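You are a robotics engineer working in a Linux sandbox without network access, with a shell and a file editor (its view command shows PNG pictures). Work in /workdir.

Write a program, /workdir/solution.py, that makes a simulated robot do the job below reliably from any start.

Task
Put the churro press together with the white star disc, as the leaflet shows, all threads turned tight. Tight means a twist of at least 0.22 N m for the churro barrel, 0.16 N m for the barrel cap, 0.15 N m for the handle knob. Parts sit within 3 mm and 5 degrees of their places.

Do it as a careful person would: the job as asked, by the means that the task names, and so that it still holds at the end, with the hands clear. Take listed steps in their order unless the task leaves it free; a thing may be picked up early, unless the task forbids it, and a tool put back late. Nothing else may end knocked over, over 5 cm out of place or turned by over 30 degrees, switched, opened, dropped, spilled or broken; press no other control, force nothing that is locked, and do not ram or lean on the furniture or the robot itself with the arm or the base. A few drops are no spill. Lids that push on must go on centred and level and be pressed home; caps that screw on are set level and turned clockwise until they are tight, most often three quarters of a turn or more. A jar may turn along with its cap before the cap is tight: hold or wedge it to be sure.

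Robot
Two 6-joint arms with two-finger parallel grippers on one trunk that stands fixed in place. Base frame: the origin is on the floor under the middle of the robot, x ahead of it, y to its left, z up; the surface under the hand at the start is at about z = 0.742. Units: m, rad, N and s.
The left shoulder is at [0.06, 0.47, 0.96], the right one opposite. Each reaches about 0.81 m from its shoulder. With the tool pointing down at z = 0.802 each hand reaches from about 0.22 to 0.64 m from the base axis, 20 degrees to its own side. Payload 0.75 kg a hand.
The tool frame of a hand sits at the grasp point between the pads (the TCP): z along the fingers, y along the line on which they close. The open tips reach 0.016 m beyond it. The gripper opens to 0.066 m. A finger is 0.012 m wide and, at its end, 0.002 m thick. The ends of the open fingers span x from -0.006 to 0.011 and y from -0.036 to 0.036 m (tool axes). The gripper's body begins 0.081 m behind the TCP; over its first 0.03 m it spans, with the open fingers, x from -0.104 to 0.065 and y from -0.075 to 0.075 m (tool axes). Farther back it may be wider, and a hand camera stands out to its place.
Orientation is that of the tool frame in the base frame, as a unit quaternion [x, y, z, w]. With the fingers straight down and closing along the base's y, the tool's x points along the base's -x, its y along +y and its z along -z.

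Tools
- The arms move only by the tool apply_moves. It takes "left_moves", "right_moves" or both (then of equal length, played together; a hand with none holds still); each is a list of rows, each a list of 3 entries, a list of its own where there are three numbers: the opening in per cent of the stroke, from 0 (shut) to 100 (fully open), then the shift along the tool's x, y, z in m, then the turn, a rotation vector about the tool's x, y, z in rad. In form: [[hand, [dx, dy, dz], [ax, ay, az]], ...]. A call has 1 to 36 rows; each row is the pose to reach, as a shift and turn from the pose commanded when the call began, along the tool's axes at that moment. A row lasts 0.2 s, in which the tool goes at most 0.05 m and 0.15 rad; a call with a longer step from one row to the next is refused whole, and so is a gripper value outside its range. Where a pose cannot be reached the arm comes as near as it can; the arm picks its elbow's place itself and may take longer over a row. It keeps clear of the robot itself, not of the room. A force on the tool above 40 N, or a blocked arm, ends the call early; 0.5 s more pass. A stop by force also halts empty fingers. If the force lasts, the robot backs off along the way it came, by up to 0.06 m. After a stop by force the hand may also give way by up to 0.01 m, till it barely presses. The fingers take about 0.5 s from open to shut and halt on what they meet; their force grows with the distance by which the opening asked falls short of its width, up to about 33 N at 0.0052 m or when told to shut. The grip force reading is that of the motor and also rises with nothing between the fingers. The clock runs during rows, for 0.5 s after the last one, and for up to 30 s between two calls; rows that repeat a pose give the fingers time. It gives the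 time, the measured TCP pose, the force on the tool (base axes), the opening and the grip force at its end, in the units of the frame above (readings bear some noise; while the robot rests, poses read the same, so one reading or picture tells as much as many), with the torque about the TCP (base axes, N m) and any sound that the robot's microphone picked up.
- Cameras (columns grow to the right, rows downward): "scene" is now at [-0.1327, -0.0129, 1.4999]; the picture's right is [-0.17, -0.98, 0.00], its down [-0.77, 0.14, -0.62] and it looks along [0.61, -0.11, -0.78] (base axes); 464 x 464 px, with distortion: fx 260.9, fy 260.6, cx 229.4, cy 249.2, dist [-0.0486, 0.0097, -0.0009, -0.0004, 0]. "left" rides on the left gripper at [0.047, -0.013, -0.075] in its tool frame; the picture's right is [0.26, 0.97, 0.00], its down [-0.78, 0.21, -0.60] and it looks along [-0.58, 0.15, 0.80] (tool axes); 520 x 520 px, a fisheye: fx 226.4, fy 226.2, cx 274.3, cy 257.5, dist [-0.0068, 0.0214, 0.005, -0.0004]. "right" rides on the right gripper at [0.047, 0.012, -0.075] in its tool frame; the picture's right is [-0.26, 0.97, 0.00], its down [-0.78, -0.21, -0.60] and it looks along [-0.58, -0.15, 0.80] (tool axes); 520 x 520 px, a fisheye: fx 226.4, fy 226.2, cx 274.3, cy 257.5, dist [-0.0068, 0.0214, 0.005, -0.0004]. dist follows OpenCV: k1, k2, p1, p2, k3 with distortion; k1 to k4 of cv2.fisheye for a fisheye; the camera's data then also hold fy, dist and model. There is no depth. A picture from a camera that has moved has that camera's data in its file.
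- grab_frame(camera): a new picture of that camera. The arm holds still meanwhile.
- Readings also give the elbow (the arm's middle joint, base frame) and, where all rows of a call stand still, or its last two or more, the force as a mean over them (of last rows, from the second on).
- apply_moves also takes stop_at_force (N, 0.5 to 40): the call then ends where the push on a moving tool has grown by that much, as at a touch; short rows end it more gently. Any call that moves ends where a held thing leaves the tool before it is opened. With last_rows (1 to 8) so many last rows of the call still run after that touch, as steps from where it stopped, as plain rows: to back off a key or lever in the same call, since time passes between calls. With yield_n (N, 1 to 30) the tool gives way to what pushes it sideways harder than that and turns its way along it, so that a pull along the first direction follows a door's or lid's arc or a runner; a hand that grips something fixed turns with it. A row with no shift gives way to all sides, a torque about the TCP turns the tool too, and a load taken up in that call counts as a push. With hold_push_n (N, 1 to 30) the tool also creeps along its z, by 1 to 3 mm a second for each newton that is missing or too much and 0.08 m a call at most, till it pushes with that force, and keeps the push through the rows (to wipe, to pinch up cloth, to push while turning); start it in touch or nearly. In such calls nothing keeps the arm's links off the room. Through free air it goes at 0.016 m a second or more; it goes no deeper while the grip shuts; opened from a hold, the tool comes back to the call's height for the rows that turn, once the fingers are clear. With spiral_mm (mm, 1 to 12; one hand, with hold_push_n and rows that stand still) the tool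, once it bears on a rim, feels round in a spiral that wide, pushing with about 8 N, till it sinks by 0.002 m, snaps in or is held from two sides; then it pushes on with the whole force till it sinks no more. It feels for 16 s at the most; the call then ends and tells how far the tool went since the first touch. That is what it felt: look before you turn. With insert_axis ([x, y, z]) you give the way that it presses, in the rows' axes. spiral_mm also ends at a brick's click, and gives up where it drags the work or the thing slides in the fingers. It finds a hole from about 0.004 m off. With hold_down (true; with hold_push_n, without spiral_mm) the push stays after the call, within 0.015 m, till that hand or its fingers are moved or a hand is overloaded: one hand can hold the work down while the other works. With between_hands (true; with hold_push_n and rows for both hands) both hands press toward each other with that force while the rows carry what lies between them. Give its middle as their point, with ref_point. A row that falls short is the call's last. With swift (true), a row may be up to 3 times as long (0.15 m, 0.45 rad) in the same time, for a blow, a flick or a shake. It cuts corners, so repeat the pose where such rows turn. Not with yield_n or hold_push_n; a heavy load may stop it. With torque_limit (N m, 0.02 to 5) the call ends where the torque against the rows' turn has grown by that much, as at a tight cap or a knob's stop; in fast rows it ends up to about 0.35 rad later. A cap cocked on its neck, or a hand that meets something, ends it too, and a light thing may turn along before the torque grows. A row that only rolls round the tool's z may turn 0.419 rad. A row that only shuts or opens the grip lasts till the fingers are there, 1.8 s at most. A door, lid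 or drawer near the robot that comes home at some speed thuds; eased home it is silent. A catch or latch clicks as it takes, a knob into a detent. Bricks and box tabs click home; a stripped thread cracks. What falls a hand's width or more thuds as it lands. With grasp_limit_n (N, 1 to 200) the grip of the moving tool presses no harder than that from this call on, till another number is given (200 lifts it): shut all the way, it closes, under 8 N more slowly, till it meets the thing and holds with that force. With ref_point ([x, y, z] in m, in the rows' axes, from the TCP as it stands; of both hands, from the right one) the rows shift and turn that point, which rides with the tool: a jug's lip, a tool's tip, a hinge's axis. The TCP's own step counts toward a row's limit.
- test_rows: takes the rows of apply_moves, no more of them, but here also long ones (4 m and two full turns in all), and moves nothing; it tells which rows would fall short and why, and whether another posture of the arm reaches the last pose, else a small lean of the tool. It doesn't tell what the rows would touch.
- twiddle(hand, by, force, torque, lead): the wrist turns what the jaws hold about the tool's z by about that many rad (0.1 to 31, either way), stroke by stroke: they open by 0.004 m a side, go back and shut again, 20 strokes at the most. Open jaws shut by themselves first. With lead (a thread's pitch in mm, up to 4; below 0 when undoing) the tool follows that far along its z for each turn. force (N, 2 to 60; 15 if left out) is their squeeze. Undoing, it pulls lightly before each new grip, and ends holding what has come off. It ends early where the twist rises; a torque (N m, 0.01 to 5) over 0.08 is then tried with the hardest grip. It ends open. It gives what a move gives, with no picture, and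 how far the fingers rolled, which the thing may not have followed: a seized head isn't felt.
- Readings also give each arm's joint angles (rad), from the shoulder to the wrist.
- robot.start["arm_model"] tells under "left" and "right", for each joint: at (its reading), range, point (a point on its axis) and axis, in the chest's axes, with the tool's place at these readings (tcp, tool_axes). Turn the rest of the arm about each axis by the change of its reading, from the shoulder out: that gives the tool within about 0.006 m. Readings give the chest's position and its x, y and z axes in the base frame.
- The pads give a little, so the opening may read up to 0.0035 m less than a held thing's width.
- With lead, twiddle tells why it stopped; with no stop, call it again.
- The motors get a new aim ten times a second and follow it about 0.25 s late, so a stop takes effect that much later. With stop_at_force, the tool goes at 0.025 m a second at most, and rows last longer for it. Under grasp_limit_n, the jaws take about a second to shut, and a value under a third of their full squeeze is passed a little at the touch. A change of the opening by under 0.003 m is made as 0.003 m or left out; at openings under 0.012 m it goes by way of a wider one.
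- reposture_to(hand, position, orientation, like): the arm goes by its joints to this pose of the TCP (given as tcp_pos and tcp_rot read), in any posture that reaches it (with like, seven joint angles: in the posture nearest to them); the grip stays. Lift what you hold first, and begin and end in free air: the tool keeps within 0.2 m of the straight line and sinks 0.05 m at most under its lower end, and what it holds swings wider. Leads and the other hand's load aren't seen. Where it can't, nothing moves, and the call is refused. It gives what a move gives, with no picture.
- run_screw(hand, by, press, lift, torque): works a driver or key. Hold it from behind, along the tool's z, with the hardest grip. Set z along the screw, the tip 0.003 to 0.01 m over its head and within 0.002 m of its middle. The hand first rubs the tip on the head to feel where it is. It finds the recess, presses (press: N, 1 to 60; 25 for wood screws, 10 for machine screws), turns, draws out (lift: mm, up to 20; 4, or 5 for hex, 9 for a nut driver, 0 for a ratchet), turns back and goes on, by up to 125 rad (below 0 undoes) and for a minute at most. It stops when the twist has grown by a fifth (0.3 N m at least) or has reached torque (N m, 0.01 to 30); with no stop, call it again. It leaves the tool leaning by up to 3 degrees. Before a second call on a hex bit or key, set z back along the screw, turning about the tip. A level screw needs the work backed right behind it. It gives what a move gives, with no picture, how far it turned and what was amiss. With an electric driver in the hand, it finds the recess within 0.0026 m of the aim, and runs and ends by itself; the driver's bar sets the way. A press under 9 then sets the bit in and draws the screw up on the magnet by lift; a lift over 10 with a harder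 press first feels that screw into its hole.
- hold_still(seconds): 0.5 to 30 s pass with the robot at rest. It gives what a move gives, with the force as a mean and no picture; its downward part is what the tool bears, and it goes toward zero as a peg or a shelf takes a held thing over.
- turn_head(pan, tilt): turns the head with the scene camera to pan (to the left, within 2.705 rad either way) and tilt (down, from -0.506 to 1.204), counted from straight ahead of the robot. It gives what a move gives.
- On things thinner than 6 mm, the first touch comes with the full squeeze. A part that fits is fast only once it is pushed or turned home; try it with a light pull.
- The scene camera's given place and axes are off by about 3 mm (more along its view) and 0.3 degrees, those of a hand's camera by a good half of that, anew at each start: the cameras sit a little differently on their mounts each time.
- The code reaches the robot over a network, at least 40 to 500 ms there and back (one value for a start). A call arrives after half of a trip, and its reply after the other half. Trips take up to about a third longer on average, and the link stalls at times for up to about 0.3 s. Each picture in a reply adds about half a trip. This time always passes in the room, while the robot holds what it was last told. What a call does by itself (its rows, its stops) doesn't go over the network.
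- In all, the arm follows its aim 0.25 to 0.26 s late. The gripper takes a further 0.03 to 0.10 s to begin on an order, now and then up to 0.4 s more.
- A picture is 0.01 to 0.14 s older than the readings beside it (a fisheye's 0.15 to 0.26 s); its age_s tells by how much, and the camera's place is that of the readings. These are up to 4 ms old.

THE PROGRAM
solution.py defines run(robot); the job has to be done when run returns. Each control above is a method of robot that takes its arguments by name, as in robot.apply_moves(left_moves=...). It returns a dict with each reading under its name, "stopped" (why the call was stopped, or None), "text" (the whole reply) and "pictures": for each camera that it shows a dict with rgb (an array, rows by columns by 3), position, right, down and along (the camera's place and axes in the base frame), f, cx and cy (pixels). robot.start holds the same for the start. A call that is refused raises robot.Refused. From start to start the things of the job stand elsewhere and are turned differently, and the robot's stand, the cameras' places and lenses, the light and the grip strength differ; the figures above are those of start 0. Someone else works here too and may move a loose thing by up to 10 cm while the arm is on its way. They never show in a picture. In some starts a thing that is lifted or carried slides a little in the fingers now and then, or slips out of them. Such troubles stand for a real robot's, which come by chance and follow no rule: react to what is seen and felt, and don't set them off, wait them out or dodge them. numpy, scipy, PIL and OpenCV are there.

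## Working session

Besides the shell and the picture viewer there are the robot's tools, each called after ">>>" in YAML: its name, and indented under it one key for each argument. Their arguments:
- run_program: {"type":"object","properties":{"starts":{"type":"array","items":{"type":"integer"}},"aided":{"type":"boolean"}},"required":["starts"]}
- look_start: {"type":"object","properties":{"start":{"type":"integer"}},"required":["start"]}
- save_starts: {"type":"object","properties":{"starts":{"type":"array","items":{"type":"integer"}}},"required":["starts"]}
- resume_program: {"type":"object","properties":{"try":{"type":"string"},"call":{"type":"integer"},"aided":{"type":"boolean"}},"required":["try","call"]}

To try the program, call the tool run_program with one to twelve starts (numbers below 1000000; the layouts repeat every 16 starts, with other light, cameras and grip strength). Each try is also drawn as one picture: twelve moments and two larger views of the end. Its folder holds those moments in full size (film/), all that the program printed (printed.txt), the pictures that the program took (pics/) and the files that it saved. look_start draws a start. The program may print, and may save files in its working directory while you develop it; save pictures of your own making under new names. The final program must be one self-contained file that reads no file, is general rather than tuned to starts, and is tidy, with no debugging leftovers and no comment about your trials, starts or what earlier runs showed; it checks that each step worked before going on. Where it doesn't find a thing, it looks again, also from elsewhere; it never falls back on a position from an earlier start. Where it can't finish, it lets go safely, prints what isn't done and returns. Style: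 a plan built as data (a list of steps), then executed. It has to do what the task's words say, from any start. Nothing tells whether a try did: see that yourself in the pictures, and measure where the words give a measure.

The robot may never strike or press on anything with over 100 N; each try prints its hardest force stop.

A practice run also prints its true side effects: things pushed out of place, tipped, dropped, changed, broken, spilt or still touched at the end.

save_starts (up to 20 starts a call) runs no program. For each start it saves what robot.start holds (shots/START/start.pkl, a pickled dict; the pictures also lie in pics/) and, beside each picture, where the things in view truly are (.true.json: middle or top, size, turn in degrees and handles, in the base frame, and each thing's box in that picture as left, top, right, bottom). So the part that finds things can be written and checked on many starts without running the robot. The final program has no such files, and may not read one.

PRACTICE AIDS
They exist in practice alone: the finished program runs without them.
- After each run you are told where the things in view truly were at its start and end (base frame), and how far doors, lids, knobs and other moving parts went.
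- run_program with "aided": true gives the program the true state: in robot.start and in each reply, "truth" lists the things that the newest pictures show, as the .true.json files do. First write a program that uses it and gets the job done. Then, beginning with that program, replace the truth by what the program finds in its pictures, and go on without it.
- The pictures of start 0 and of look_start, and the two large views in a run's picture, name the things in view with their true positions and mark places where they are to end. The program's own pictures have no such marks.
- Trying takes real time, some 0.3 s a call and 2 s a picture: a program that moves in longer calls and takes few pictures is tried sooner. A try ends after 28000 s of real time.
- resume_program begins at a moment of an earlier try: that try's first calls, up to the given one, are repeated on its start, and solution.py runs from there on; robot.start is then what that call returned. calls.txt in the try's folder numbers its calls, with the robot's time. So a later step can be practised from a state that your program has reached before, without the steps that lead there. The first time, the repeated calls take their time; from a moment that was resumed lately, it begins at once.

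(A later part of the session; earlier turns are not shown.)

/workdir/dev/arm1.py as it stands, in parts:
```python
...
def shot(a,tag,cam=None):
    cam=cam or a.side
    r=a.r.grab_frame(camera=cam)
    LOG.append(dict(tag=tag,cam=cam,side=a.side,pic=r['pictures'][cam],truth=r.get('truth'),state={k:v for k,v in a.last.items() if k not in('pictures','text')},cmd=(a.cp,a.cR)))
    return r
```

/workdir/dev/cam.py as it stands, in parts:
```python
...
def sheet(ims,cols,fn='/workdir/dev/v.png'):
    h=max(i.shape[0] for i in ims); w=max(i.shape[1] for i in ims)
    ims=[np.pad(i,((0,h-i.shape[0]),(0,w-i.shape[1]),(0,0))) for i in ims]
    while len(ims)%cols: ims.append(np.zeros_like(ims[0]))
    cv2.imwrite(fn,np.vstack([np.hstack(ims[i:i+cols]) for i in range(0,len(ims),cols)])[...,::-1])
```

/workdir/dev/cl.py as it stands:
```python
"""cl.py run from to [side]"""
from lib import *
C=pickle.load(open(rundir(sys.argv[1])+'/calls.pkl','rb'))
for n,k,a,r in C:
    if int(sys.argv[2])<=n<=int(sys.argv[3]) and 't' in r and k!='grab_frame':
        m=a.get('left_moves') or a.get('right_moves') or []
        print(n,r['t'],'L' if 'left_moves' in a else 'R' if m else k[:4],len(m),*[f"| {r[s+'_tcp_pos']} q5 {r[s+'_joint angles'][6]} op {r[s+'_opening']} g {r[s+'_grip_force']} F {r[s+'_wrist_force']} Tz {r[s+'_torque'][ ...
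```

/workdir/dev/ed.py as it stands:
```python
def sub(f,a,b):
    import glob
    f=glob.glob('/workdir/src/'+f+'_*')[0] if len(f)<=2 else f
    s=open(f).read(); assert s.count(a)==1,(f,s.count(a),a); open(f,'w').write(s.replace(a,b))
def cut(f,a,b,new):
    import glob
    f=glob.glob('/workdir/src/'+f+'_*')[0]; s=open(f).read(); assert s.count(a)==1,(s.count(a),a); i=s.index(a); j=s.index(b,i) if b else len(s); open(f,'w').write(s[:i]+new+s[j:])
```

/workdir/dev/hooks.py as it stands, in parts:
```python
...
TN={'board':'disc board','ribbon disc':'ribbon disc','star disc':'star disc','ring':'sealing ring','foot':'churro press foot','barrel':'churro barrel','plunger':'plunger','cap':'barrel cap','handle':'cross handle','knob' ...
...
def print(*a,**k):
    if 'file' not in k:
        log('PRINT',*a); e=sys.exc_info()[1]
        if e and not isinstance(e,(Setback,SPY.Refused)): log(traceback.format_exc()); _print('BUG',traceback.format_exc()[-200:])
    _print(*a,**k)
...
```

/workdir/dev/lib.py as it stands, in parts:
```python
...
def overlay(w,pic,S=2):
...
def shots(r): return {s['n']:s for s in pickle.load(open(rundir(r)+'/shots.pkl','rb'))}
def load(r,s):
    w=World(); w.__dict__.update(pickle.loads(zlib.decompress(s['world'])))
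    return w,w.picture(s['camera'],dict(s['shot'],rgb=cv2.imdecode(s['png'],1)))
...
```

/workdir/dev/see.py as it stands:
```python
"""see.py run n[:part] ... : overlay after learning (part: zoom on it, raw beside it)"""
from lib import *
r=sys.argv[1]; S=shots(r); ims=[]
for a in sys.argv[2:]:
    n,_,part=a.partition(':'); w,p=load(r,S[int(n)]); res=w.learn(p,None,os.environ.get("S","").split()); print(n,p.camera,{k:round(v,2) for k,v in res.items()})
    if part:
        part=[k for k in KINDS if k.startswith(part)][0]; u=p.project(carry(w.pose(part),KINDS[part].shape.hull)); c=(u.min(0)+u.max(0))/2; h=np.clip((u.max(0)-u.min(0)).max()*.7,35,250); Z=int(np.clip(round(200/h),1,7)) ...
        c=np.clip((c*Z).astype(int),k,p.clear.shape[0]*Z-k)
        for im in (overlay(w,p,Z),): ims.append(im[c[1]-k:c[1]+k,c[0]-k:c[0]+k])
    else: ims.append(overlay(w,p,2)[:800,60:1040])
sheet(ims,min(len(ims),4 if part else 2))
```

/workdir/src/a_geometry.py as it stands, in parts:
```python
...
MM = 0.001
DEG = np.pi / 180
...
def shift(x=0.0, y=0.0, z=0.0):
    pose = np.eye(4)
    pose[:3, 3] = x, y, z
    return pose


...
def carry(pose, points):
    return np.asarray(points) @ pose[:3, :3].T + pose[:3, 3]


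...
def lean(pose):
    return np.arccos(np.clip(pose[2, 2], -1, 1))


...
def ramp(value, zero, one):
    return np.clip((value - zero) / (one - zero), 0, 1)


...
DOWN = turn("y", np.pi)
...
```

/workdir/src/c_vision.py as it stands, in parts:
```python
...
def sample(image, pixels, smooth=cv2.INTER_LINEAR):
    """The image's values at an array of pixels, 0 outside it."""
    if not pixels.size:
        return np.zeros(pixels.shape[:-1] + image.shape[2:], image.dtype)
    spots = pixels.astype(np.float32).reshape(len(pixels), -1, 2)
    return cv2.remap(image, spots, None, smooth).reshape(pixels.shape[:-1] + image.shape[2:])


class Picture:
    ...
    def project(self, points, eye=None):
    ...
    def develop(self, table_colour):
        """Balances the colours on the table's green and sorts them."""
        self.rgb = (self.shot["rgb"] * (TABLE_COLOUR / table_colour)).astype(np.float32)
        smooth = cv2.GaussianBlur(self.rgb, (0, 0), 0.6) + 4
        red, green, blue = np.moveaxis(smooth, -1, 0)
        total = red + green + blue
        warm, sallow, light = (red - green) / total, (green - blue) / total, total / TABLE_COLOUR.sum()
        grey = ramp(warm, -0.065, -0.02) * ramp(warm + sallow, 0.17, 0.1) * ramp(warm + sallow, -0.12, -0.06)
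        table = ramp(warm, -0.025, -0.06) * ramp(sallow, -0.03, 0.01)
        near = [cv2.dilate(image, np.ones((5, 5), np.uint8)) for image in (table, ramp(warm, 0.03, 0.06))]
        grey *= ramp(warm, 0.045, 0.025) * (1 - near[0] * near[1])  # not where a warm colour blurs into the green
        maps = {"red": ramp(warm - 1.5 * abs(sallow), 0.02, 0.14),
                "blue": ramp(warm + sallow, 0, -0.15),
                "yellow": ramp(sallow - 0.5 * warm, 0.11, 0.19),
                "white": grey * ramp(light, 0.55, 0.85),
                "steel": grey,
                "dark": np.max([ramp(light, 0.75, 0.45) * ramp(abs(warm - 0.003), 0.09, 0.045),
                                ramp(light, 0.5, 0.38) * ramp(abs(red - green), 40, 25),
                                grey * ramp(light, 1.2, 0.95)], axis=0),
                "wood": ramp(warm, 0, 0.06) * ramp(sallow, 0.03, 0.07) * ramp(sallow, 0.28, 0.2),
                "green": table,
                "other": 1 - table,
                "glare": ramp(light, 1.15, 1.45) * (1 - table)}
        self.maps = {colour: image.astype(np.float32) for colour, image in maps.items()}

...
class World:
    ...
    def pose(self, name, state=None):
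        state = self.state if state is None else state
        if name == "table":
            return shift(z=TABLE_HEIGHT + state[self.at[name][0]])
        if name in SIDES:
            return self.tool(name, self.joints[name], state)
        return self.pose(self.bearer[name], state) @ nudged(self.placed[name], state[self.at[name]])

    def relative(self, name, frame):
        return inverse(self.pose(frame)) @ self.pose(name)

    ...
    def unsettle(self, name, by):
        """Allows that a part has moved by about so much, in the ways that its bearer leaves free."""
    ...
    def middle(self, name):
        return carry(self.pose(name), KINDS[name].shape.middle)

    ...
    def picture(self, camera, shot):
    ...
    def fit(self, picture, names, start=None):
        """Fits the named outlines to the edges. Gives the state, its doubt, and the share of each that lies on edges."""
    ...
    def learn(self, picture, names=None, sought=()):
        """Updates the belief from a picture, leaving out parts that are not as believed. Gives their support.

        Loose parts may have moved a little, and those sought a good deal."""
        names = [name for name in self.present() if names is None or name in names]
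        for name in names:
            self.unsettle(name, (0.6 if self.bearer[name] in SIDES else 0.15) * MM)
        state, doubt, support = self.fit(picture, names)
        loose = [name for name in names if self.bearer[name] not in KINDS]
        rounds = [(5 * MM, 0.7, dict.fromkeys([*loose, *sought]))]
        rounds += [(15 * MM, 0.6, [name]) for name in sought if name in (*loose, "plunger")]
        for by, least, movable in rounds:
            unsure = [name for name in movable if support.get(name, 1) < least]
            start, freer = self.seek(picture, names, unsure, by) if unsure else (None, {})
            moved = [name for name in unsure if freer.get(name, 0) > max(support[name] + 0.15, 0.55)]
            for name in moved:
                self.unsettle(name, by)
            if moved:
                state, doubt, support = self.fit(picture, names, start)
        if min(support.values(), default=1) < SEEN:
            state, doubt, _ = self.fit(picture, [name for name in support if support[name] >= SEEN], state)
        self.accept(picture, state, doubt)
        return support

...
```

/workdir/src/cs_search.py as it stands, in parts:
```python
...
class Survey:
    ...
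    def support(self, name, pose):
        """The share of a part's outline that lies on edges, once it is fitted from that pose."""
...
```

```bash
cd /workdir/dev; cat > pl.py <<'E'
from lib import *
from multiprocessing import Pool
NAME=os.environ.get('P','plunger')
def cases(d):
    out=[]
    for s in pickle.load(open(d+'/shots.pkl','rb')):
        W=pickle.loads(zlib.decompress(s['world']))
        if W['bearer'].get(NAME)==s['camera']: out.append((d[-11:],s))
    return out
def one(c):
    r,s=c; w,p=load(r,s); side=s['camera']; o=[]
    t=copy.copy(w); t.doubt=w.doubt.copy(); t.unsettle(NAME,.0006)
    down=-w.pose(side)[2,:3]
    for d in (-22,-14,-8,-4,0,4,8,14,22):
        u=copy.copy(t); u.state=t.state.copy(); u.state[w.at[NAME][:3]]+=down*d*MM
        o.append(u.fit(p,[NAME])[2].get(NAME,0))
    return r,s['n'],round(lean(DOWN@w.relative(NAME,side))/DEG),np.array(o)
if __name__=='__main__':
    C=sum([cases(d)[:3] for d in sorted(glob.glob('/workdir/runs/04[78]*'))],[])
    R=Pool(2).map(one,C)
    for r,n,t,o in R[1::3]: print(r,n,t,(o*100).round().astype(int))
E
time python pl.py
```

```text
047_start61 423 15 [46 54 86 86 85 71 64 70 73]
047_start62 302 1 [39 52 75 79 83 62 49 58 68]
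047_start63 296 1 [33 49 62 71 80 69 50 67 68]
047_start64 55 15 [52 60 81 85 89 82 66 70 64]
047_start65 297 16 [54 58 87 90 95 77 81 79 76]
047_start66 53 31 [51 57 71 92 94 95 78 71 67]
047_start67 300 1 [49 57 75 82 82 61 58 63 67]
047_start68 342 30 [56 63 79 91 96 85 78 75 78]
047_start69 289 30 [52 58 74 86 89 85 73 76 73]
047_start70 53 15 [62 67 81 80 89 71 66 70 63]
047_start71 319 0 [31 35 55 68 71 83 72 59 67]
048_start60 340 15 [58 63 88 84 85 72 62 67 65]
048_start72 272 30 [51 60 81 89 93 74 70 73 75]
048_start73 338 45 [24 32 54 75 88 80 81 55 61]
048_start74 312 15 [48 56 78 84 86 70 65 71 72]
048_start75 237 0 [39 50 76 75 85 63 56 65 73]
048_start76 360 0 [39 54 76 75 86 62 63 71 79]
048_start77 404 15 [42 53 84 87 89 72 68 71 71]
048_start78 288 0 [37 45 73 79 80 64 59 63 73]
048_start79 289 0 [38 46 81 77 81 61 57 66 66]
048_start80 52 15 [49 56 86 85 87 71 67 71 61]
048_start81 405 15 [50 55 57 65 78 85 94 71 75]
048_start82 53 30 [48 63 91 92 94 76 70 67 68]
real	0m24.886s
user	0m35.880s
sys	0m2.304s
```

```bash
cd /workdir/dev; cat > e_.py <<'E'
from ed import *
sub('c','''        rounds = [(5 * MM, 0.7, dict.fromkeys([*loose, *sought]))]
        rounds += [(15 * MM, 0.6, [name]) for name in sought if name in (*loose, "plunger")]
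        for by, least, movable in rounds:
''','''        rounds = [(5 * MM, 0.7, 0.15, dict.fromkeys([*loose, *sought]))]
        rounds += [(15 * MM, 0.6, 0.15, [name]) for name in sought if name in (*loose, "plunger")]
        if self.bearer.get("plunger") == picture.camera:  # its outline hardly changes when the rod slides
            rounds.append((15 * MM, 0.95, 0.05, ["plunger"]))
        for by, least, gain, movable in rounds:
''')
sub('c','max(support[name] + 0.15, 0.55)','max(support[name] + gain, 0.55)')
E
python e_.py; cat > pl2.py <<'E'
from pl import *
def one(c):
    r,s=c; o=[]; side=s['camera']
    for d in (0,5,9,14,22):
        w,p=load(r,s); down=-w.pose(side)[2,:3]; w.placed[NAME]=shift(*-down*d*MM)@w.placed[NAME]
        sup=w.learn(p,[NAME,'foot','barrel'],[NAME,'foot']); t=s['truth'][TN[NAME]]['centre']
        o.append((w.middle(NAME)-t)[2]*1e3)
    return r,s['n'],round(lean(DOWN@w.relative(NAME,side))/DEG),np.array(o)
if __name__=='__main__':
    C=sum([cases(d)[1:3] for d in sorted(glob.glob('/workdir/runs/04[378]*'))],[])
    R=Pool(2).map(one,C[::2]+C[1::6]); print(len(R))
    print(np.array([o[0] for *_,o in R]).round())
    for r,n,t,o in R:
        if np.ptp(o)>2.5: print(r,n,t,o.round().astype(int))
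E
time timeout 570 python pl2.py
```

```text
45
[-6. -1. -5.  1. -0.  1. -5.  1.  3.  2. -1.  1.  2.  1. -4.  2.  5. -1. -0.  3. -5. -2. -2.  3. -3.  1.  0.  0.  1.  0. -1. -3.  1.  0.  1. -0.  0.  1.  1.  1. -1. -2. -3. -0. -1.]
043_start48 38 15 [-6 -1  3 -3  4]
043_start49 315 16 [-1  4  3  4  4]
043_start50 39 31 [-5  1 -1 -1  1]
043_start53 258 31 [1 6 4 4 5]
043_start54 39 14 [-5 -3 -3  3 -3]
043_start59 284 1 [-1 -1 -1  2  1]
047_start61 423 17 [1 6 9 9 8]
047_start62 302 1 [2 7 7 5 5]
047_start65 297 16 [2 7 1 6 1]
047_start66 53 30 [5 5 8 5 5]
047_start67 300 1 [-1  4  8  1  3]
047_start69 289 31 [3 0 0 0 1]
047_start71 319 1 [-2  3  4 -1  2]
048_start60 340 14 [-2  4  4  9  6]
048_start72 272 32 [3 3 3 4 8]
048_start73 338 46 [-3 -4  3  7  7]
048_start75 237 1 [0 0 0 2 4]
048_start76 360 1 [0 1 3 3 3]
048_start77 404 15 [1 3 1 3 4]
048_start78 288 0 [0 5 1 3 4]
048_start80 52 17 [-3  0  2  5  5]
048_start82 53 30 [0 5 9 7 6]
043_start48 235 14 [ 1 -2 -2  0 -2]
047_start62 304 1 [1 7 7 4 7]
047_start71 321 2 [-2  2  3  5  3]
048_start73 340 47 [-3  2  3  6 12]
048_start76 362 1 [0 3 0 1 4]
real	3m21.423s
user	6m4.263s
sys	0m3.223s
```

```bash
cd /workdir/dev; cat > t_.py <<'E'
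from lib import *
ims=[];raw=[]
for r,n in [('047_start61',423),('047_start62',302),('047_start66',53),('048_start60',340),('048_start73',338),('048_start82',53),('043_start48',38)]:
    s=shots(r)[n]; w,p=load(r,s); w.learn(p,['plunger','foot','barrel'],['plunger','foot'])
    c=(p.project(carry(w.pose('plunger'),(0,0,.158)))*3).astype(int)
    ims.append(overlay(w,p,3)[c[1]-170:c[1]+170,c[0]-90:c[0]+90]); raw.append((255*(cv2.resize(p.shot['rgb'],None,fx=3,fy=3,interpolation=cv2.INTER_CUBIC)[c[1]-170:c[1]+170,c[0]-90:c[0]+90]/255)**.6).astype(np.uint8))
sheet(raw+ims,7)
E
python t_.py; sed -n 1,84p ../src/b_shapes.py
```

```text
# ---------------------------------------------------------------- the parts

class Shape:
    """A solid made of lofts. A loft is (colour, rings of corners, indices of the rings that show as creases)."""

    def __init__(self, *lofts):
        quads, normals, paints, edges = [], [], [], []
        for colour, rings, creases in lofts:
            paint = COLOURS.index(colour)
            ahead = np.roll(rings, -1, 1)
            above, across = np.roll(rings, -1, 0), np.roll(ahead, -1, 0)
            normal = unit(np.cross(across - rings, above - ahead))
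            quads.append(np.stack([rings, ahead, across, above], 2).reshape(-1, 4, 3))
            normals.append(normal.reshape(-1, 3))
            paints += [paint] * len(quads[-1])
            for k, i in np.ndindex(rings.shape[:2]):
                for end, first, second, crease in ((ahead[k, i], normal[k, i], normal[k - 1, i], k in creases),
                                                   (above[k, i], normal[k, i - 1], normal[k, i], False)):
                    run = end - rings[k, i]
                    if np.cross(first, second) @ run > 1e-9 and norm(run) > 0.2 * MM:
                        count = int(norm(run) / (2 * MM)) + 1
                        edges += [(*(rings[k, i] + run * (n + 0.5) / count), *unit(run), *first, *second,
                                   crease, paint) for n in range(count)]
        edges = np.array(edges)
        self.quads, self.normals, self.paints = np.vstack(quads), np.vstack(normals), np.array(paints)
        self.points, self.runs, self.first, self.second = np.split(edges[:, :12], 4, axis=1)
        self.creased, self.edge_paints = edges[:, 12] > 0, edges[:, 13].astype(int)
        self.middle = (self.points.min(0) + self.points.max(0)) / 2
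        self.reach = norm(self.points - self.middle).max()
        self.height = self.points[:, 2].max()
        self.skin = thinned(self.points, 3 * MM)
        self.hull = thinned(self.points, 14 * MM)

    def contour(self, pose, eye):
        """The edge points that face an eye: place, direction, outward side, paint, and which are only creases."""
        sight = carry(inverse(pose), eye) - self.points
        first, second = (sight * self.first).sum(1) > 0, (sight * self.second).sum(1) > 0
        shown = (first != second) | (first & self.creased)
        axes = pose[:3, :3].T
        return (carry(pose, self.points[shown]), self.runs[shown] @ axes,
                unit(self.first + self.second)[shown] @ axes, self.edge_paints[shown], (first & second)[shown])

    def strike(self, pose, eye, points):
        """Where rays from the eye through the points meet the solid (1 is at the point), and the paint there."""
        back = inverse(pose)
        eye = carry(back, eye)
        rays = carry(back, points) - eye
        depth, paint = np.full(len(rays), np.inf), np.full(len(rays), -1)
        near = np.flatnonzero(norm(np.cross(unit(rays), self.middle - eye)) < self.reach)
        level = ((self.quads[:, 0] - eye) * self.normals).sum(1)
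        facing = level < 0
        if len(near) and facing.any():
            corners = self.quads[facing] - eye
            walls = np.cross(corners, np.roll(corners, -1, 1))
            inside = np.all([rays[near] @ walls[:, k].T <= 0 for k in range(4)], axis=0)
            hits = np.where(inside, level[facing] / np.minimum(rays[near] @ self.normals[facing].T, -1e-12), np.inf)
            depth[near], paint[near] = hits.min(1), self.paints[facing][hits.argmin(1)]
        return depth, paint


def spread(points, cell):
    """The indices of one point for each cell of a grid."""
    return np.unique(np.floor(points / cell), axis=0, return_index=True)[1]


def thinned(points, cell):
    return points[spread(points, cell)]


def turned(colour, profile, creases=()):
    """A loft turned from (radius, height) pairs in mm."""
    angle = np.arange(48) * np.pi / 24
    return colour, MM * np.array([np.c_[r * np.cos(angle), r * np.sin(angle), np.full(48, z)]
                                  for r, z in profile]), creases


def milled(colour, profile, creases=()):
    """A loft of rectangles with cut corners: (half length, half width, cut, height) in mm."""
    rings = [[(a, b - c, z), (a - c, b, z), (c - a, b, z), (-a, b - c, z),
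              (-a, c - b, z), (c - a, -b, z), (a - c, -b, z), (a, c - b, z)] for a, b, c, z in profile]
    return colour, MM * np.array(rings, float), creases


def block(colour, half_length, half_width, bottom, top):
```

View /workdir/dev/v.png

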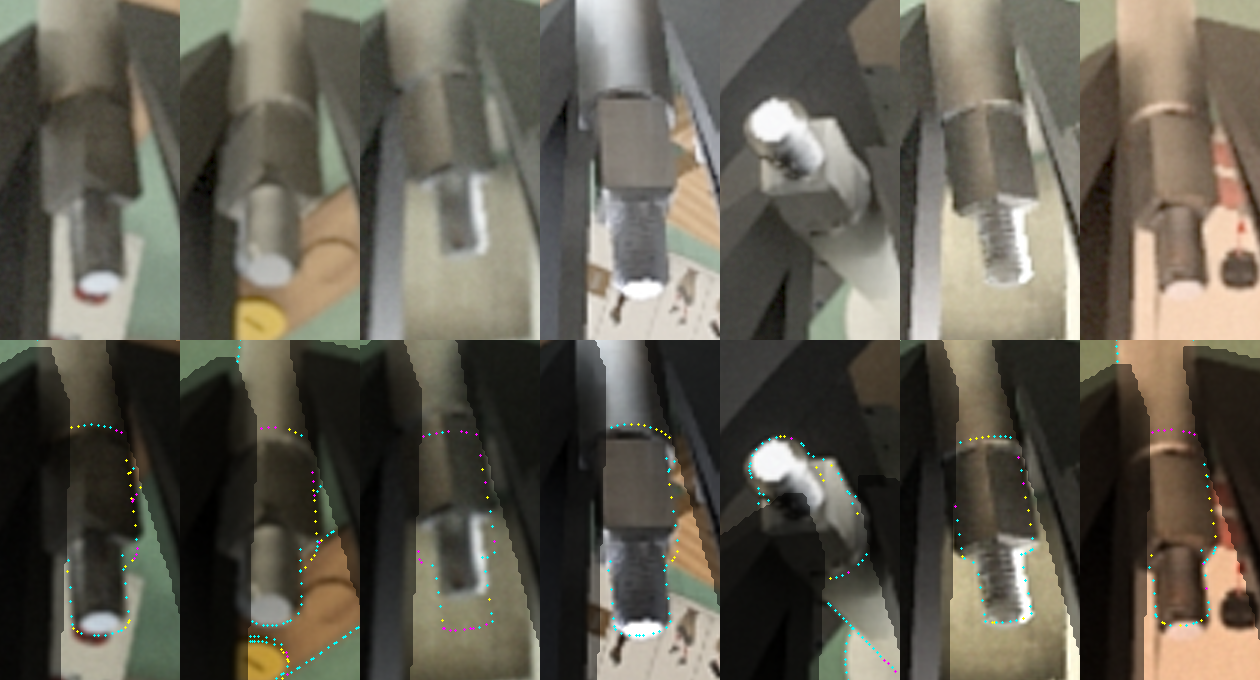

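```bash
cd /workdir/dev; cat > pl3.py <<'E'
from pl import *
def one(c):
    r,s=c; side=s['camera']; w,p=load(r,s); down=-w.pose(side)[2,:3]; t=s['truth'][TN[NAME]]['centre']; o=[]
    bias=0
    u=copy.copy(w); u.doubt=w.doubt.copy(); u.unsettle(NAME,.015)
    for d in range(-16,22,4):
        st=u.state.copy(); st[w.at[NAME][:3]]+=down*d*MM
        x,_,sup=u.fit(p,[NAME],st); o.append(((x-w.state)[w.at[NAME][:3]]@down*1e3,sup.get(NAME,0)*100))
    return r,s['n'],round(lean(DOWN@w.relative(NAME,side))/DEG),o
if __name__=='__main__':
    C=[(r,shots(r)[n]) for r,n in [('047_start61',423),('047_start62',302),('047_start66',53),('048_start60',340),('048_start73',338),('048_start82',53),('043_start48',38),('047_start67',300),('048_start80',264)]]
    for r,n,t,o in Pool(2).map(one,C): print(r,n,t,*['%.0f:%.0f'%x for x in o])
E
python pl3.py
```

```text
047_start61 423 15 -10:79 -10:78 -7:85 -5:84 1:84 1:85 1:85 3:78 1:84 -3:84
047_start62 302 1 -11:69 -5:78 -5:78 1:82 -0:82 -0:82 -0:82 -2:83 -1:85 -1:84
047_start66 53 31 1:95 1:95 1:95 2:94 1:94 2:94 2:94 1:94 1:95 2:94
048_start60 340 15 -9:81 -9:86 -9:85 -2:92 0:87 0:85 0:78 3:79 1:78 1:82
048_start73 338 45 2:82 -1:69 1:77 1:78 2:86 3:87 -1:84 -1:71 2:86 -4:69
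048_start82 53 30 -4:92 -4:93 -4:93 -6:91 -4:92 -4:93 -4:93 -4:92 -4:92 -4:93
043_start48 38 15 -17:64 -7:86 -8:87 -5:87 -4:88 -4:89 -4:88 2:86 1:86 -3:90
047_start67 300 1 -11:70 -11:63 -6:79 -6:81 -0:82 -1:83 -2:79 -0:84 10:58 10:63
048_start80 264 15 -18:49 -11:48 -2:65 -2:75 4:75 5:76 12:90 12:90 17:87 19:88
```

```bash
cd /workdir; X='boar|ribb|star|ring|knob|cap|plun|barr|foot' W=200 ./lg 048_start76 | grep -v -E "MARK|RECOVER|SURVEY|twist|stops so far: 1, the hardest at 40 N$" | awk '/STEP 1 /{p=1} /STEP 10/{p=0} !p' | cut -c1-190 | head -70
```

```text
40 = boar[-1 2 -6] ribb[1 -5 -1] foot[1 -0 -1] cap[1 -0 -1] hand[-0 -1 -2] ring[-1 0 -1] star[-0 1 -1] plun[1 -1 -1] barr[1 -0 -1] knob[0 0 -1]
40 STEP 0 site foot t 93.6 real 126
40 PICK handle l 0.26 0.007
43 see l hand:0.71[0 -1 -2] 
45 see l hand:0.72[0 -1 -2] 
59 PRINT site foot: the fingers missed the handle
97 = boar[0 1 -6] ribb[1 1 -2] foot[2 -0 -2] cap[2 -0 -2] hand[0 -1 -3] ring[0 -0 -2] star[1 1 -2] plun[2 -2 -2] barr[2 -1 -2] knob[1 0 -2]
97 STEP 0 site foot t 240.9 real 291
97 PICK handle l 0.26 0.007
100 see l hand:0.70[1 -2 -3] 
102 see l hand:0.82[1 -2 -3] 
116 > apply_moves stops so far: 1, the hardest at 40 N | stopped in row 1 (left hand): the force on the tool passed its limit at 40 N (the readings are from after the stop); the commanded po
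117 PRINT site foot: the left arm fell short: stopped in row 1 (left hand): the force on the tool passed its limit at 40 N (the readings are from after the stop); the commanded pose is now t
155 = boar[1 2 -7] ribb[2 0 -2] foot[2 -0 -2] cap[2 -0 -2] hand[1 -1 -3] ring[0 0 -2] star[1 0 -2] plun[2 -1 -2] barr[2 -0 -2] knob[2 -0 -2]
155 STEP 0 site foot t 389.9 real 448
155 PICK foot l -0.26 0.026000000000000002
158 see l 
160 see l 
165 see l 
165 = 0.056 foot [0.499, 0.109, 0.789] yaw -169.0 tilt 0
165 SET_DOWN foot [ 0.32 -0.06 0.73]
168 see l hand:0.70[1 -1 -2] 
175 see l hand:0.58[1 -1 -2] 
515 STEP 10 put_on handle t 1003.5 real 1445
516 see s hand:0.42[0 -1 -0] 
516 PICK handle r 0.0 0.007
523 see r hand:0.62[2 -0 -0]
525 see r hand:0.79[2 0 -0]
529 PRINT put_on handle: the fingers missed the handle
568 = boar[1 1 -4] ribb[2 -5 1] foot[2 -0 1] cap[1 -1 1] hand[0 -1 -1] ring[-0 -4 1] star[-1 -5 -0] plun[1 -0 -0] barr[1 -1 -0] knob[2 0 1]
568 STEP 10 put_on handle t 1133.5 real 1565
569 see s hand:0.29[0 -1 -0] 
569 PRINT put_on handle: no hand can take the handle as it lies
603 = boar[1 1 -4] ribb[2 -6 1] foot[1 -0 0] cap[1 -1 0] hand[0 -1 -1] ring[-1 -4 1] star[-1 -5 -0] plun[1 -0 -1] barr[1 -1 -1] knob[1 0 0]
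603 STEP 0 site foot t 1225.2 real 1642
603 STEP 10 put_on handle t 1225.2 real 1644
604 see s hand:0.32[0 -1 -1] 
604 PRINT put_on handle: no hand can take the handle as it lies
638 = boar[1 1 -4] ribb[1 -4 0] foot[1 -0 0] cap[1 -1 0] hand[-0 -1 -1] ring[-1 -4 1] star[-1 -5 -1] plun[1 -0 -0] barr[1 -1 -1] knob[1 0 0]
638 STEP 0 site foot t 1314.1 real 1719
638 STEP 10 put_on handle t 1314.1 real 1721
639 see s hand:0.36[-0 -1 -1] 
639 PRINT put_on handle: no hand can take the handle as it lies
641 PRINT done 10 calls 641
642 END foot [0.314, -0.061, 0.753] yaw 177.0 tilt 0
642 END star disc [0.316, -0.056, 0.756] yaw 137.0 tilt 0
642 END ring [0.316, -0.057, 0.761] yaw 4.0 tilt 0
642 END barrel [0.314, -0.061, 0.823] yaw 69.0 tilt 0
642 END plunger [0.314, -0.061, 0.85] yaw 38.0 tilt 0
642 END cap [0.314, -0.061, 0.885] yaw -76.0 tilt 0
642 END handle [0.214, 0.038, 0.743] yaw 108.0 tilt 0
642 END knob [0.342, 0.139, 0.745] yaw -132.0 tilt 0
642 cpu 169.953587317
```

```bash
cd /workdir; X='boar|ribb|ring|knob|cap|plun|barr|hand' W=200 ./lg 048_start82 | grep -v -E "MARK|RECOVER|SURVEY|twist" | awk '/STEP 1 /{p=1} p' | cut -c1-190 | head -30
```

```text
150 STEP 1 drop_in star disc t None real 429
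151 see s foot:0.90[-0 -3 -2] star:0.95[2 -3 -2] 
151 PICK star disc l -0.26 0.002
154 see l foot:0.91[0 -3 -2] star:0.93[1 -3 -2] 
156 see l foot:0.85[-0 -4 -2] star:0.88[1 -3 -2] 
161 see l foot:0.87[0 -4 -2] star:0.99[2 -3 -2] 
161 = 0.0481 star disc [0.392, 0.276, 0.787] yaw 93.0 tilt 0
164 see l foot:0.62[0 -4 -2] star:0.31[0 -3 4]
164 PRINT drop_in star disc: the star disc is not where it should be
188 = boar[2 -3 -7] ribb[2 -4 -3] foot[0 -4 -3] cap[1 -4 -3] hand[1 -5 -3] ring[2 -2 -3] star[2 -2 -2] plun[0 -5 -2] barr[1 -2 -3] knob[0 -5 -2]
188 STEP 1 drop_in star disc t 403.9 real 548
192 see l foot:0.73[0 -3 -3] star:0.41[-0 -3 -3]
192 PRINT drop_in star disc: the star disc is not where it should be
216 = boar[2 -3 -7] ribb[2 -4 -3] foot[0 -4 -3] cap[1 -4 -3] hand[1 -5 -3] ring[2 -2 -3] star[1 -2 -2] plun[0 -4 -2] barr[1 -2 -3] knob[1 -4 -2]
216 SET_DOWN star disc [0.48 0.08 0.73]
219 see l star:0.99[1 -4 -2]
226 see l foot:1.00[1 -3 -3] star:0.84[2 -3 -3] 
226 STEP 1 drop_in star disc t None real 689
227 see s foot:0.92[1 -3 -3] star:0.87[2 -3 -3] 
227 PICK star disc l -0.26 0.002
230 see l foot:1.00[1 -3 -3] star:0.72[2 -3 -3] 
232 see l foot:1.00[1 -3 -3] star:0.90[2 -4 -3] 
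237 see l foot:1.00[1 -3 -3] star:0.99[1 -3 -2]
237 = 0.0479 star disc [0.473, 0.079, 0.771] yaw 168.0 tilt 0
240 see l foot:0.66[0 -3 -3] star:0.36[1 -4 -2]
240 PRINT drop_in star disc: the star disc is not where it should be
264 = boar[3 -2 -7] ribb[3 -3 -3] foot[1 -3 -3] cap[1 -4 -3] hand[2 -5 -3] ring[2 -2 -3] star[2 -2 -1] plun[1 -4 -2] barr[2 -2 -3] knob[1 -4 -2]
264 SET_DOWN star disc [0.48 0.08 0.73]
267 see l star:0.97[2 -4 -2]
274 see l foot:1.00[1 -3 -3] star:0.63[1 -3 -3] 
```

```bash
cd /workdir/dev; cat > t_.py <<'E'
from lib import *
r='048_start82'; S=shots(r); ims=[]
for n in (161,164,192,240):
    w,p=load(r,S[n]); print(w.learn(p,['star disc','foot'],['star disc','foot']),w.table_colour)
    ims.append(np.vstack([overlay(w,p,1)[40:400,80:460],np.dstack([p.maps['white'],p.maps['green'],p.maps['glare']])[40:400,80:460]*255]).astype(np.uint8))
    u=p.project(carry(w.pose('star disc'),[(.012,0,.0056),(-.012,0,.0056)])); print(sample(p.shot['rgb'],u),sample(p.rgb,u))
sheet(ims,4)
E
python t_.py;  python cl.py 048_start76 44 60 left | cut -c1-130
```

```text
{'foot': 0.9019607843137256, 'star disc': 0.9858657243816255} {'scene': array([88.5, 99. , 78. ]), 'left': array([152., 169., 132.]), 'right': array([166., 192., 160.])}
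[[251 233 203]
 [255 248 219]] [[198.075 213.315 192.153]
 [201.02  227.237 207.627]]
{'foot': 0.6232227488151659, 'star disc': 0.3094425483503982} {'scene': array([88.5, 99. , 78. ]), 'left': array([167., 181., 144.]), 'right': array([166., 192., 160.])}
[[254 255 239]
 [255 255 236]] [[182.546 218.086 207.557]
 [183.234 218.37  205.034]]
{'foot': 0.7310686482661006, 'star disc': 0.41379310344827586} {'scene': array([ 92., 103.,  81.]), 'left': array([172., 188., 149.]), 'right': array([153., 180., 147.])}
[[254 255 254]
 [255 255 251]] [[177.297 210.085 213.454]
 [177.776 210.239 210.256]]
{'foot': 0.6609706083390293, 'star disc': 0.36220472440944873} {'scene': array([88. , 98.5, 77.5]), 'left': array([169., 184., 146.]), 'right': array([150., 176., 144.])}
[[255 255 255]
 [253 253 245]] [[181.032 214.77  218.001]
 [179.933 213.515 209.712]]
44 125.6 L 8 | [0.2518 0.0426 0.7722] q5 -0.312 op 0.044 g 0.0 F [2.9 -4.8 -2.3] Tz 0.02
46 128.1 L 7 | [0.2483 0.0435 0.7567] q5 -0.316 op 0.0436 g 0.1 F [-0.3 1.1 5.8] Tz 0.04
47 129.7 L 5 | [0.2482 0.0435 0.7567] q5 -0.316 op 0.0436 g 0.0 F [0.8 0.8 5.9] Tz 0.04
48 131.3 L 5 | [0.2481 0.0435 0.7567] q5 -0.316 op 0.0436 g 0.0 F [4.6 -5.5 4.3] Tz -0.03
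49 133.1 L 6 | [0.2482 0.0436 0.7567] q5 -0.319 op 0.0436 g 0.0 F [-1.5 3.6 5.7] Tz 0.09
50 134.7 L 5 | [0.2481 0.0436 0.7568] q5 -0.319 op 0.0436 g 0.1 F [-1.4 2.8 4.0] Tz 0.07
51 136.5 L 6 | [0.2482 0.0437 0.7567] q5 -0.321 op 0.0436 g 0.0 F [1.0 -0.6 5.0] Tz 0.07
52 138.1 L 5 | [0.2481 0.0436 0.7568] q5 -0.321 op 0.0436 g 0.1 F [0.9 1.2 3.9] Tz 0.0
53 139.9 L 6 | [0.2483 0.0436 0.7567] q5 -0.319 op 0.0436 g 0.0 F [0.3 2.3 8.3] Tz 0.03
54 141.5 L 5 | [0.2482 0.0436 0.7567] q5 -0.319 op 0.0436 g 0.1 F [0.8 1.6 7.3] Tz 0.06
55 143.3 L 6 | [0.2483 0.0436 0.7567] q5 -0.319 op 0.0436 g 0.1 F [1.0 0.6 8.1] Tz 0.02
56 145.1 L 6 | [0.2483 0.0436 0.7567] q5 -0.319 op 0.0436 g 0.1 F [2.6 -1.4 7.3] Tz 0.08
57 147.1 L 7 | [0.2482 0.0437 0.7567] q5 -0.321 op 0.0436 g 0.1 F [4.2 -2.8 8.0] Tz 0.0
58 148.7 L 5 | [0.2481 0.0437 0.7567] q5 -0.321 op 0.0436 g 0.0 F [1.2 -0.2 6.2] Tz 0.01
59 150.3 L 4 | [0.2495 0.0423 0.7618] q5 -0.325 op 0.0 g 25.6 F [-0.8 2.7 4.0] Tz -0.08
60 151.1 R 1 | [0.2495 0.0423 0.7618] q5 -0.325 op 0.0 g 25.9 F [-0.4 3.2 3.8] Tz 0.02
```

View /workdir/dev/v.png

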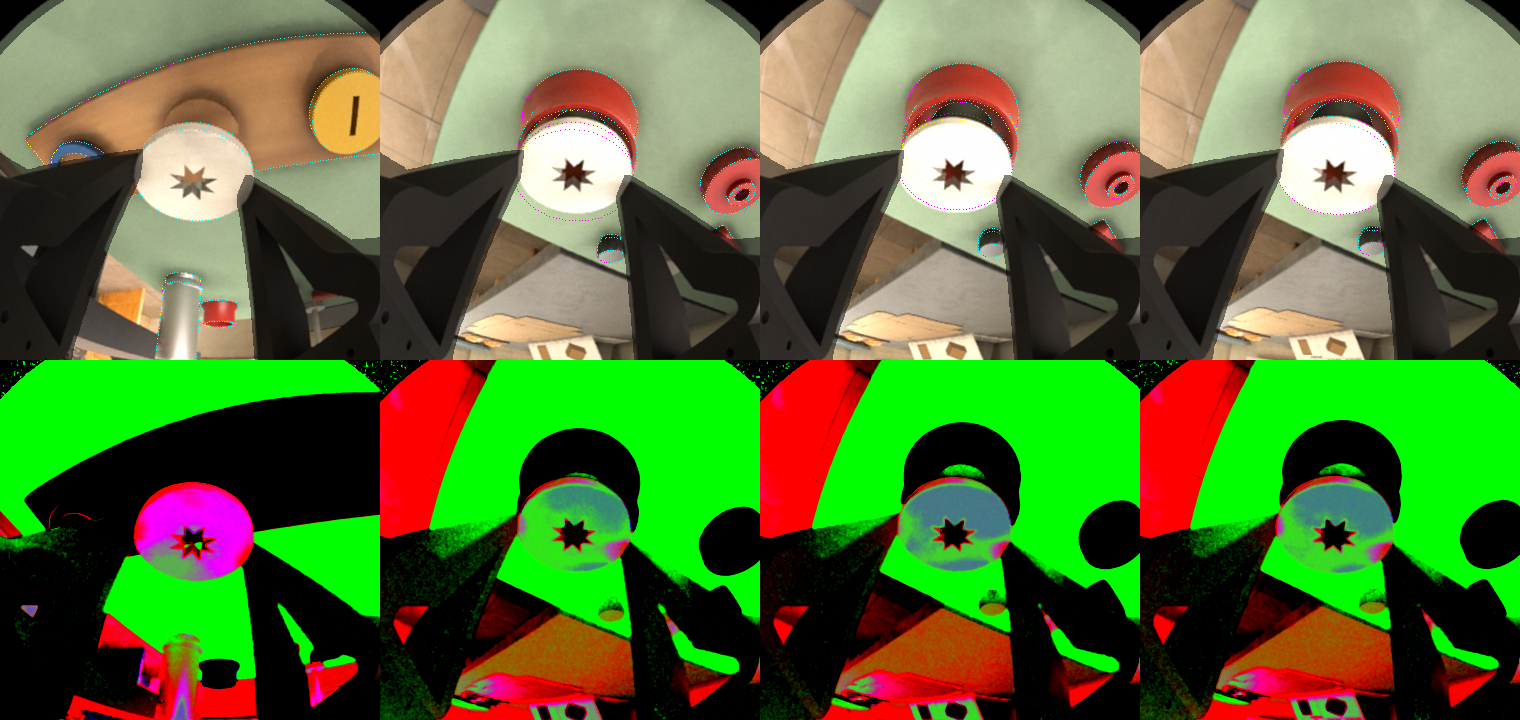

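```bash
cd /workdir/dev; cat > e_.py <<'E'
from ed import *
sub('c','''        smooth = cv2.GaussianBlur(self.rgb, (0, 0), 0.6) + 4
''','''        clipped = ramp(self.shot["rgb"].astype(np.float32), 238, 252) * (self.rgb.max(-1, keepdims=True) - self.rgb)
        smooth = cv2.GaussianBlur(self.rgb + clipped, (0, 0), 0.6) + 4
''')
sub('c','''"""Balances the colours on the table's green and sorts them."""''','''"""Balances the colours on the table's green, keeping what is overexposed white, and sorts them."""''')
sub('c','''        rounds = [(5 * MM, 0.7, 0.15, dict.fromkeys([*loose, *sought]))]
        rounds += [(15 * MM, 0.6, 0.15, [name]) for name in sought if name in (*loose, "plunger")]
        if self.bearer.get("plunger") == picture.camera:  # its outline hardly changes when the rod slides
            rounds.append((15 * MM, 0.95, 0.05, ["plunger"]))
        for by, least, gain, movable in rounds:
''','''        rounds = [(5 * MM, 0.7, dict.fromkeys([*loose, *sought]))]
        rounds += [(15 * MM, 0.6, [name]) for name in sought if name in (*loose, "plunger")]
        for by, least, movable in rounds:
''')
sub('c','max(support[name] + gain, 0.55)','max(support[name] + 0.15, 0.55)')
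E
python e_.py; python t_.py | grep foot | cut -c1-70; python see.py 048_start76 43:hand 45:hand 102:hand 525:hand; python cl.py 048_start76 103 117 left | cut -c1-130;  python cl.py 048_start76 517 530 right | cut -c1-130
```

```text
{'foot': 0.9019607843137256, 'star disc': 0.9858657243816255} {'scene'
{'foot': 0.6236391912908243, 'star disc': 0.9730033745781776} {'scene'
{'foot': 0.7310686482661006, 'star disc': 0.9583802024746905} {'scene'
{'foot': 0.6655196145905024, 'star disc': 0.9588431590656283} {'scene'
43 left {'cap': 0.83, 'handle': 0.71, 'knob': 0.89}
45 left {'handle': 0.72, 'knob': 0.89}
102 left {'handle': 0.82, 'knob': 0.83}
525 right {'board': 0.86, 'foot': 0.96, 'handle': 0.79}
103 277.3 L 7 | [0.2407 0.0397 0.7567] q5 -0.316 op 0.0436 g 0.1 F [-1.0 2.6 8.2] Tz 0.03
104 278.9 L 5 | [0.2407 0.0397 0.7567] q5 -0.314 op 0.0436 g 0.0 F [2.5 -2.6 6.5] Tz 0.0
105 280.5 L 5 | [0.2406 0.0397 0.7567] q5 -0.316 op 0.0436 g 0.1 F [1.0 0.0 6.2] Tz 0.0
106 282.1 L 5 | [0.2406 0.0397 0.7567] q5 -0.318 op 0.0436 g 0.0 F [2.3 -2.0 5.1] Tz -0.02
107 283.7 L 5 | [0.2406 0.0397 0.7567] q5 -0.316 op 0.0436 g 0.1 F [0.5 1.1 7.6] Tz 0.03
108 285.3 L 5 | [0.2406 0.0397 0.7567] q5 -0.316 op 0.0436 g 0.2 F [0.4 0.5 6.5] Tz 0.02
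109 286.9 L 5 | [0.2406 0.0397 0.7567] q5 -0.316 op 0.0436 g 0.1 F [-1.0 2.4 4.4] Tz 0.1
110 288.7 L 6 | [0.2408 0.0396 0.7566] q5 -0.312 op 0.0432 g 0.0 F [0.8 2.1 9.9] Tz 0.13
111 290.3 L 5 | [0.2407 0.0397 0.7566] q5 -0.314 op 0.0432 g 0.1 F [-1.3 2.7 9.3] Tz 0.08
112 291.9 L 5 | [0.2406 0.0397 0.7567] q5 -0.314 op 0.0436 g 0.0 F [-0.5 2.9 7.1] Tz 0.13
113 293.5 L 5 | [0.2406 0.0397 0.7567] q5 -0.314 op 0.0436 g 0.1 F [-2.0 3.8 7.1] Tz 0.09
114 295.3 L 6 | [0.2407 0.0396 0.7566] q5 -0.311 op 0.0436 g 0.1 F [1.5 0.0 8.2] Tz 0.02
115 296.9 L 5 | [0.2406 0.0396 0.7567] q5 -0.314 op 0.0436 g 0.1 F [-0.5 2.1 7.5] Tz 0.06
116 297.9 L 4 | [0.2416 0.0373 0.7616] q5 -0.326 op 0.002 g 0.0 F [1.0 -0.7 0.3] Tz 0.01
117 298.7 repo 0 | [0.2413 0.0378 0.7621] q5 -0.326 op 0.002 g 0.0 F [0.6 0.0 -0.7] Tz -0.05
517 1019.3 L 15 | [0.3165 -0.0604 1.0083] q5 0.323 op 0.022 g 0.0 F [-0.1 -1.2 -2.2] Tz 0.04
518 1020.4 repo 0 | [0.3165 -0.0604 1.0083] q5 0.323 op 0.022 g 0.0 F [-1.6 0.5 -1.5] Tz -0.03
519 1025.8 L 24 | [0.3165 -0.0604 1.0083] q5 0.323 op 0.022 g 0.0 F [-0.4 -1.4 -1.6] Tz 0.02
520 1026.6 repo 0 | [0.3165 -0.0604 1.0083] q5 0.323 op 0.022 g 0.1 F [-0.8 -1.5 -1.0] Tz 0.02
521 1030.1 R 14 | [0.2376 0.0434 0.8006] q5 -0.757 op 0.044 g 0.0 F [1.0 2.7 0.6] Tz 0.04
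522 1030.9 repo 0 | [0.2379 0.0447 0.8025] q5 -0.757 op 0.044 g 0.0 F [-3.9 -6.1 -0.4] Tz -0.04
524 1033.8 R 8 | [0.2342 0.0424 0.7766] q5 -0.768 op 0.044 g 0.1 F [-4.0 -6.1 -0.3] Tz -0.03
526 1036.1 R 7 | [0.2305 0.0408 0.7592] q5 -0.777 op 0.044 g 0.2 F [-2.9 -6.8 0.1] Tz -0.02
527 1037.5 R 4 | [0.2307 0.0412 0.7601] q5 -0.778 op 0.044 g 0.1 F [-3.2 -8.0 0.9] Tz -0.04
528 1038.9 R 4 | [0.2296 0.0416 0.7587] q5 -0.78 op 0.0436 g 0.0 F [0.3 0.8 1.4] Tz 0.06
529 1040.5 R 4 | [0.2311 0.043 0.7649] q5 -0.778 op 0.0 g 25.7 F [-5.1 -10.2 1.5] Tz -0.04
530 1041.3 R 1 | [0.2311 0.0433 0.7661] q5 -0.777 op 0.0 g 25.3 F [-1.8 -0.8 0.1] Tz 0.01
```

View /workdir/dev/v.png

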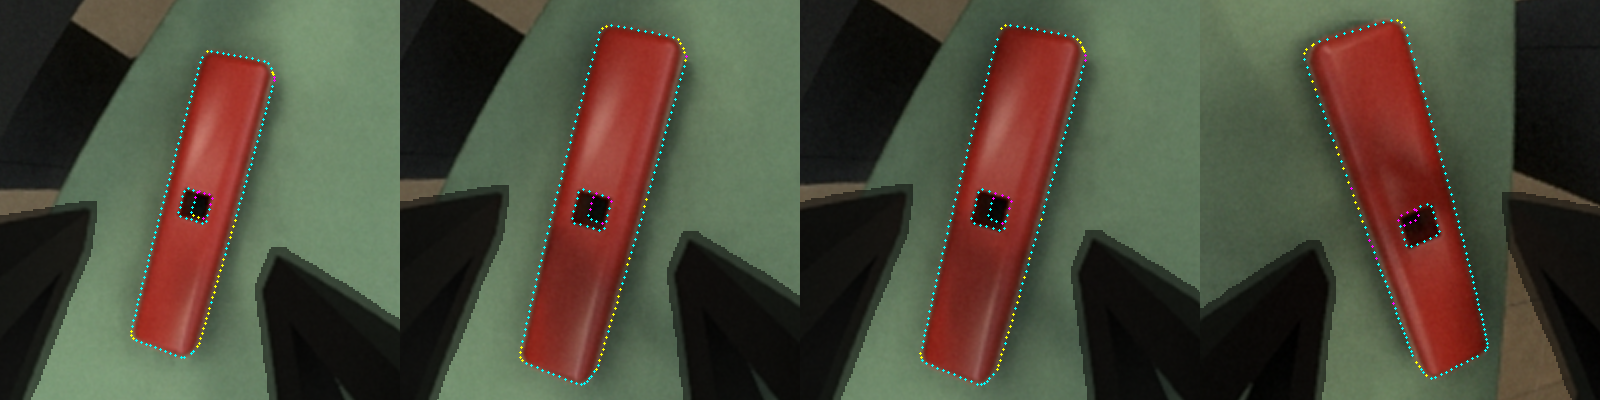

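```bash
cd /workdir; cat > solution.py <<'E'
import cv2,numpy as np
def run(robot):
    ims=[]
    for o in (66,55,45,38,30,15):
        r=robot.apply_moves(left_moves=[[o,[0,0,0],[0,0,0]]]*2)
        f=robot.grab_frame(camera='left'); ims.append(f['pictures']['left']['rgb'][40:400,80:460])
        print(o,r['left_tcp_pos'],r['left_opening'],r['left_wrist_force'],[(t['centre'],t['tilt']) for t in f['truth'] if t['name']=='cross handle'])
    cv2.imwrite('seq.png',np.vstack([np.hstack(ims[:3]),np.hstack(ims[3:])])[...,::-1])
E
```

```text
(no output)
```

>>> resume_program:
  try: "048_start76"
  call: 58
  aided: true

```text
start 76: the program ran to its end; ended at 157 s after 12 calls; force stops 0; side effects: churro handle is still touched; picture: runs/049_start76/film.png
truly, at the start (base frame, m): churro press foot middle [0.5, 0.11, 0.753], turned -169.0 degrees; star disc middle [0.39, 0.318, 0.756], turned 88.0 degrees; sealing ring middle [0.305, 0.322, 0.755], turned 88.0 degrees; plunger middle [0.42, -0.121, 0.822], turned -7.0 degrees; cross handle middle [0.237, 0.048, 0.743], turned 112.0 degrees; churro barrel middle [0.525, -0.015, 0.762], turned 88.0 degrees; barrel cap middle [0.368, 0.065, 0.745], turned -154.0 degrees; handle knob middle [0.342, 0.139, 0.745], turned -132.0 degrees; disc board middle [0.39, 0.318, 0.744], turned -92.0 degrees; ribbon disc middle [0.474, 0.315, 0.756], turned 88.0 degrees; clamp bar middle [0.442, 0.445, 0.742], turned -87.0 degrees; leaflet middle [0.711, 0.144, 0.868], turned -86.0 degrees; hoof yoke middle [0.447, 0.52, 0.771], turned -87.0 degrees
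truly, at the end (base frame, m): churro press foot middle [0.5, 0.11, 0.753], turned -169.0 degrees; star disc middle [0.39, 0.318, 0.756], turned 88.0 degrees; sealing ring middle [0.305, 0.322, 0.755], turned 88.0 degrees; plunger middle [0.42, -0.121, 0.822], turned -7.0 degrees; cross handle middle [0.238, 0.048, 0.743], turned 112.0 degrees; churro barrel middle [0.525, -0.015, 0.762], turned 88.0 degrees; barrel cap middle [0.368, 0.065, 0.745], turned -154.0 degrees; handle knob middle [0.342, 0.139, 0.745], turned -132.0 degrees; disc board middle [0.39, 0.318, 0.744], turned -92.0 degrees; brown pizza box right front ear middle [0.449, -0.553, 0.737], turned to -0.0 degrees (shut 90.0, open 0.0); brown pizza box right side middle [0.456, -0.67, 0.737], turned to 0.0 degrees (shut 90.0, open 0.0); clamp bar middle [0.442, 0.445, 0.742], turned -87.0 degrees
truly, parts that move: brown pizza box right front ear turns from 90 (shut) to 0 (open) degrees: -0 at the start, -0 to -0 on the way, -0 at the end; brown pizza box right side turns from 90 (shut) to 0 (open) degrees: 0 at the start, 0 to 0 on the way, 0 at the end; brown pizza box inner wall turns from 90 (shut) to 0 (open) degrees: 0 at the start, 0 to 0 on the way, 0 at the end
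66 [0.2481, 0.0437, 0.7565] 0.0436 [1.3, -0.8, 5.4] [([0.237, 0.048, 0.743], 0)]
55 [0.2478, 0.0435, 0.7565] 0.0368 [-1.2, 2.0, 0.2] [([0.237, 0.048, 0.743], 0)]
45 [0.2476, 0.0435, 0.7566] 0.0296 [-1.4, 3.3, 0.2] [([0.237, 0.048, 0.743], 0)]
38 [0.2475, 0.0435, 0.7566] 0.0248 [1.6, -2.0, 0.4] [([0.238, 0.048, 0.743], 0)]
30 [0.2475, 0.0434, 0.7566] 0.0228 [2.6, -3.4, 2.9] [([0.238, 0.048, 0.743], 2)]
15 [0.2475, 0.0434, 0.7566] 0.0224 [2.6, -4.0, 3.0] [([0.238, 0.048, 0.743], 2)]
```

```bash
cd /workdir; ls runs/049_start76; cd dev; python cl.py 048_start60 1 400 | awk '{print}' | grep -n "op 0.0 " | head -3 | cut -c1-250; ../pr 048_start60 5 2 | cut -c1-150
```

```text
calls.txt
film
film.png
pics
printed.txt
seq.png
solution.py
119:155 383.8 R 4 | [0.2496 0.5201 1.0788] q5 -0.257 op 0.0125 g 0.0 F [-0.9 -0.1 -2.4] Tz -0.01 | [0.548 -0.198 0.8478] q5 2.222 op 0.0 g 19.1 F [2.6 2.3 -1.4] Tz -0.08
120:156 384.8 R 1 | [0.2496 0.5201 1.0788] q5 -0.257 op 0.0125 g 0.1 F [-1.2 -0.1 -1.6] Tz -0.01 | [0.5463 -0.1996 0.8373] q5 2.234 op 0.0 g 19.2 F [6.6 5.3 -2.0] Tz -0.05../pr: line 3: ./lg: No such file or directory
```

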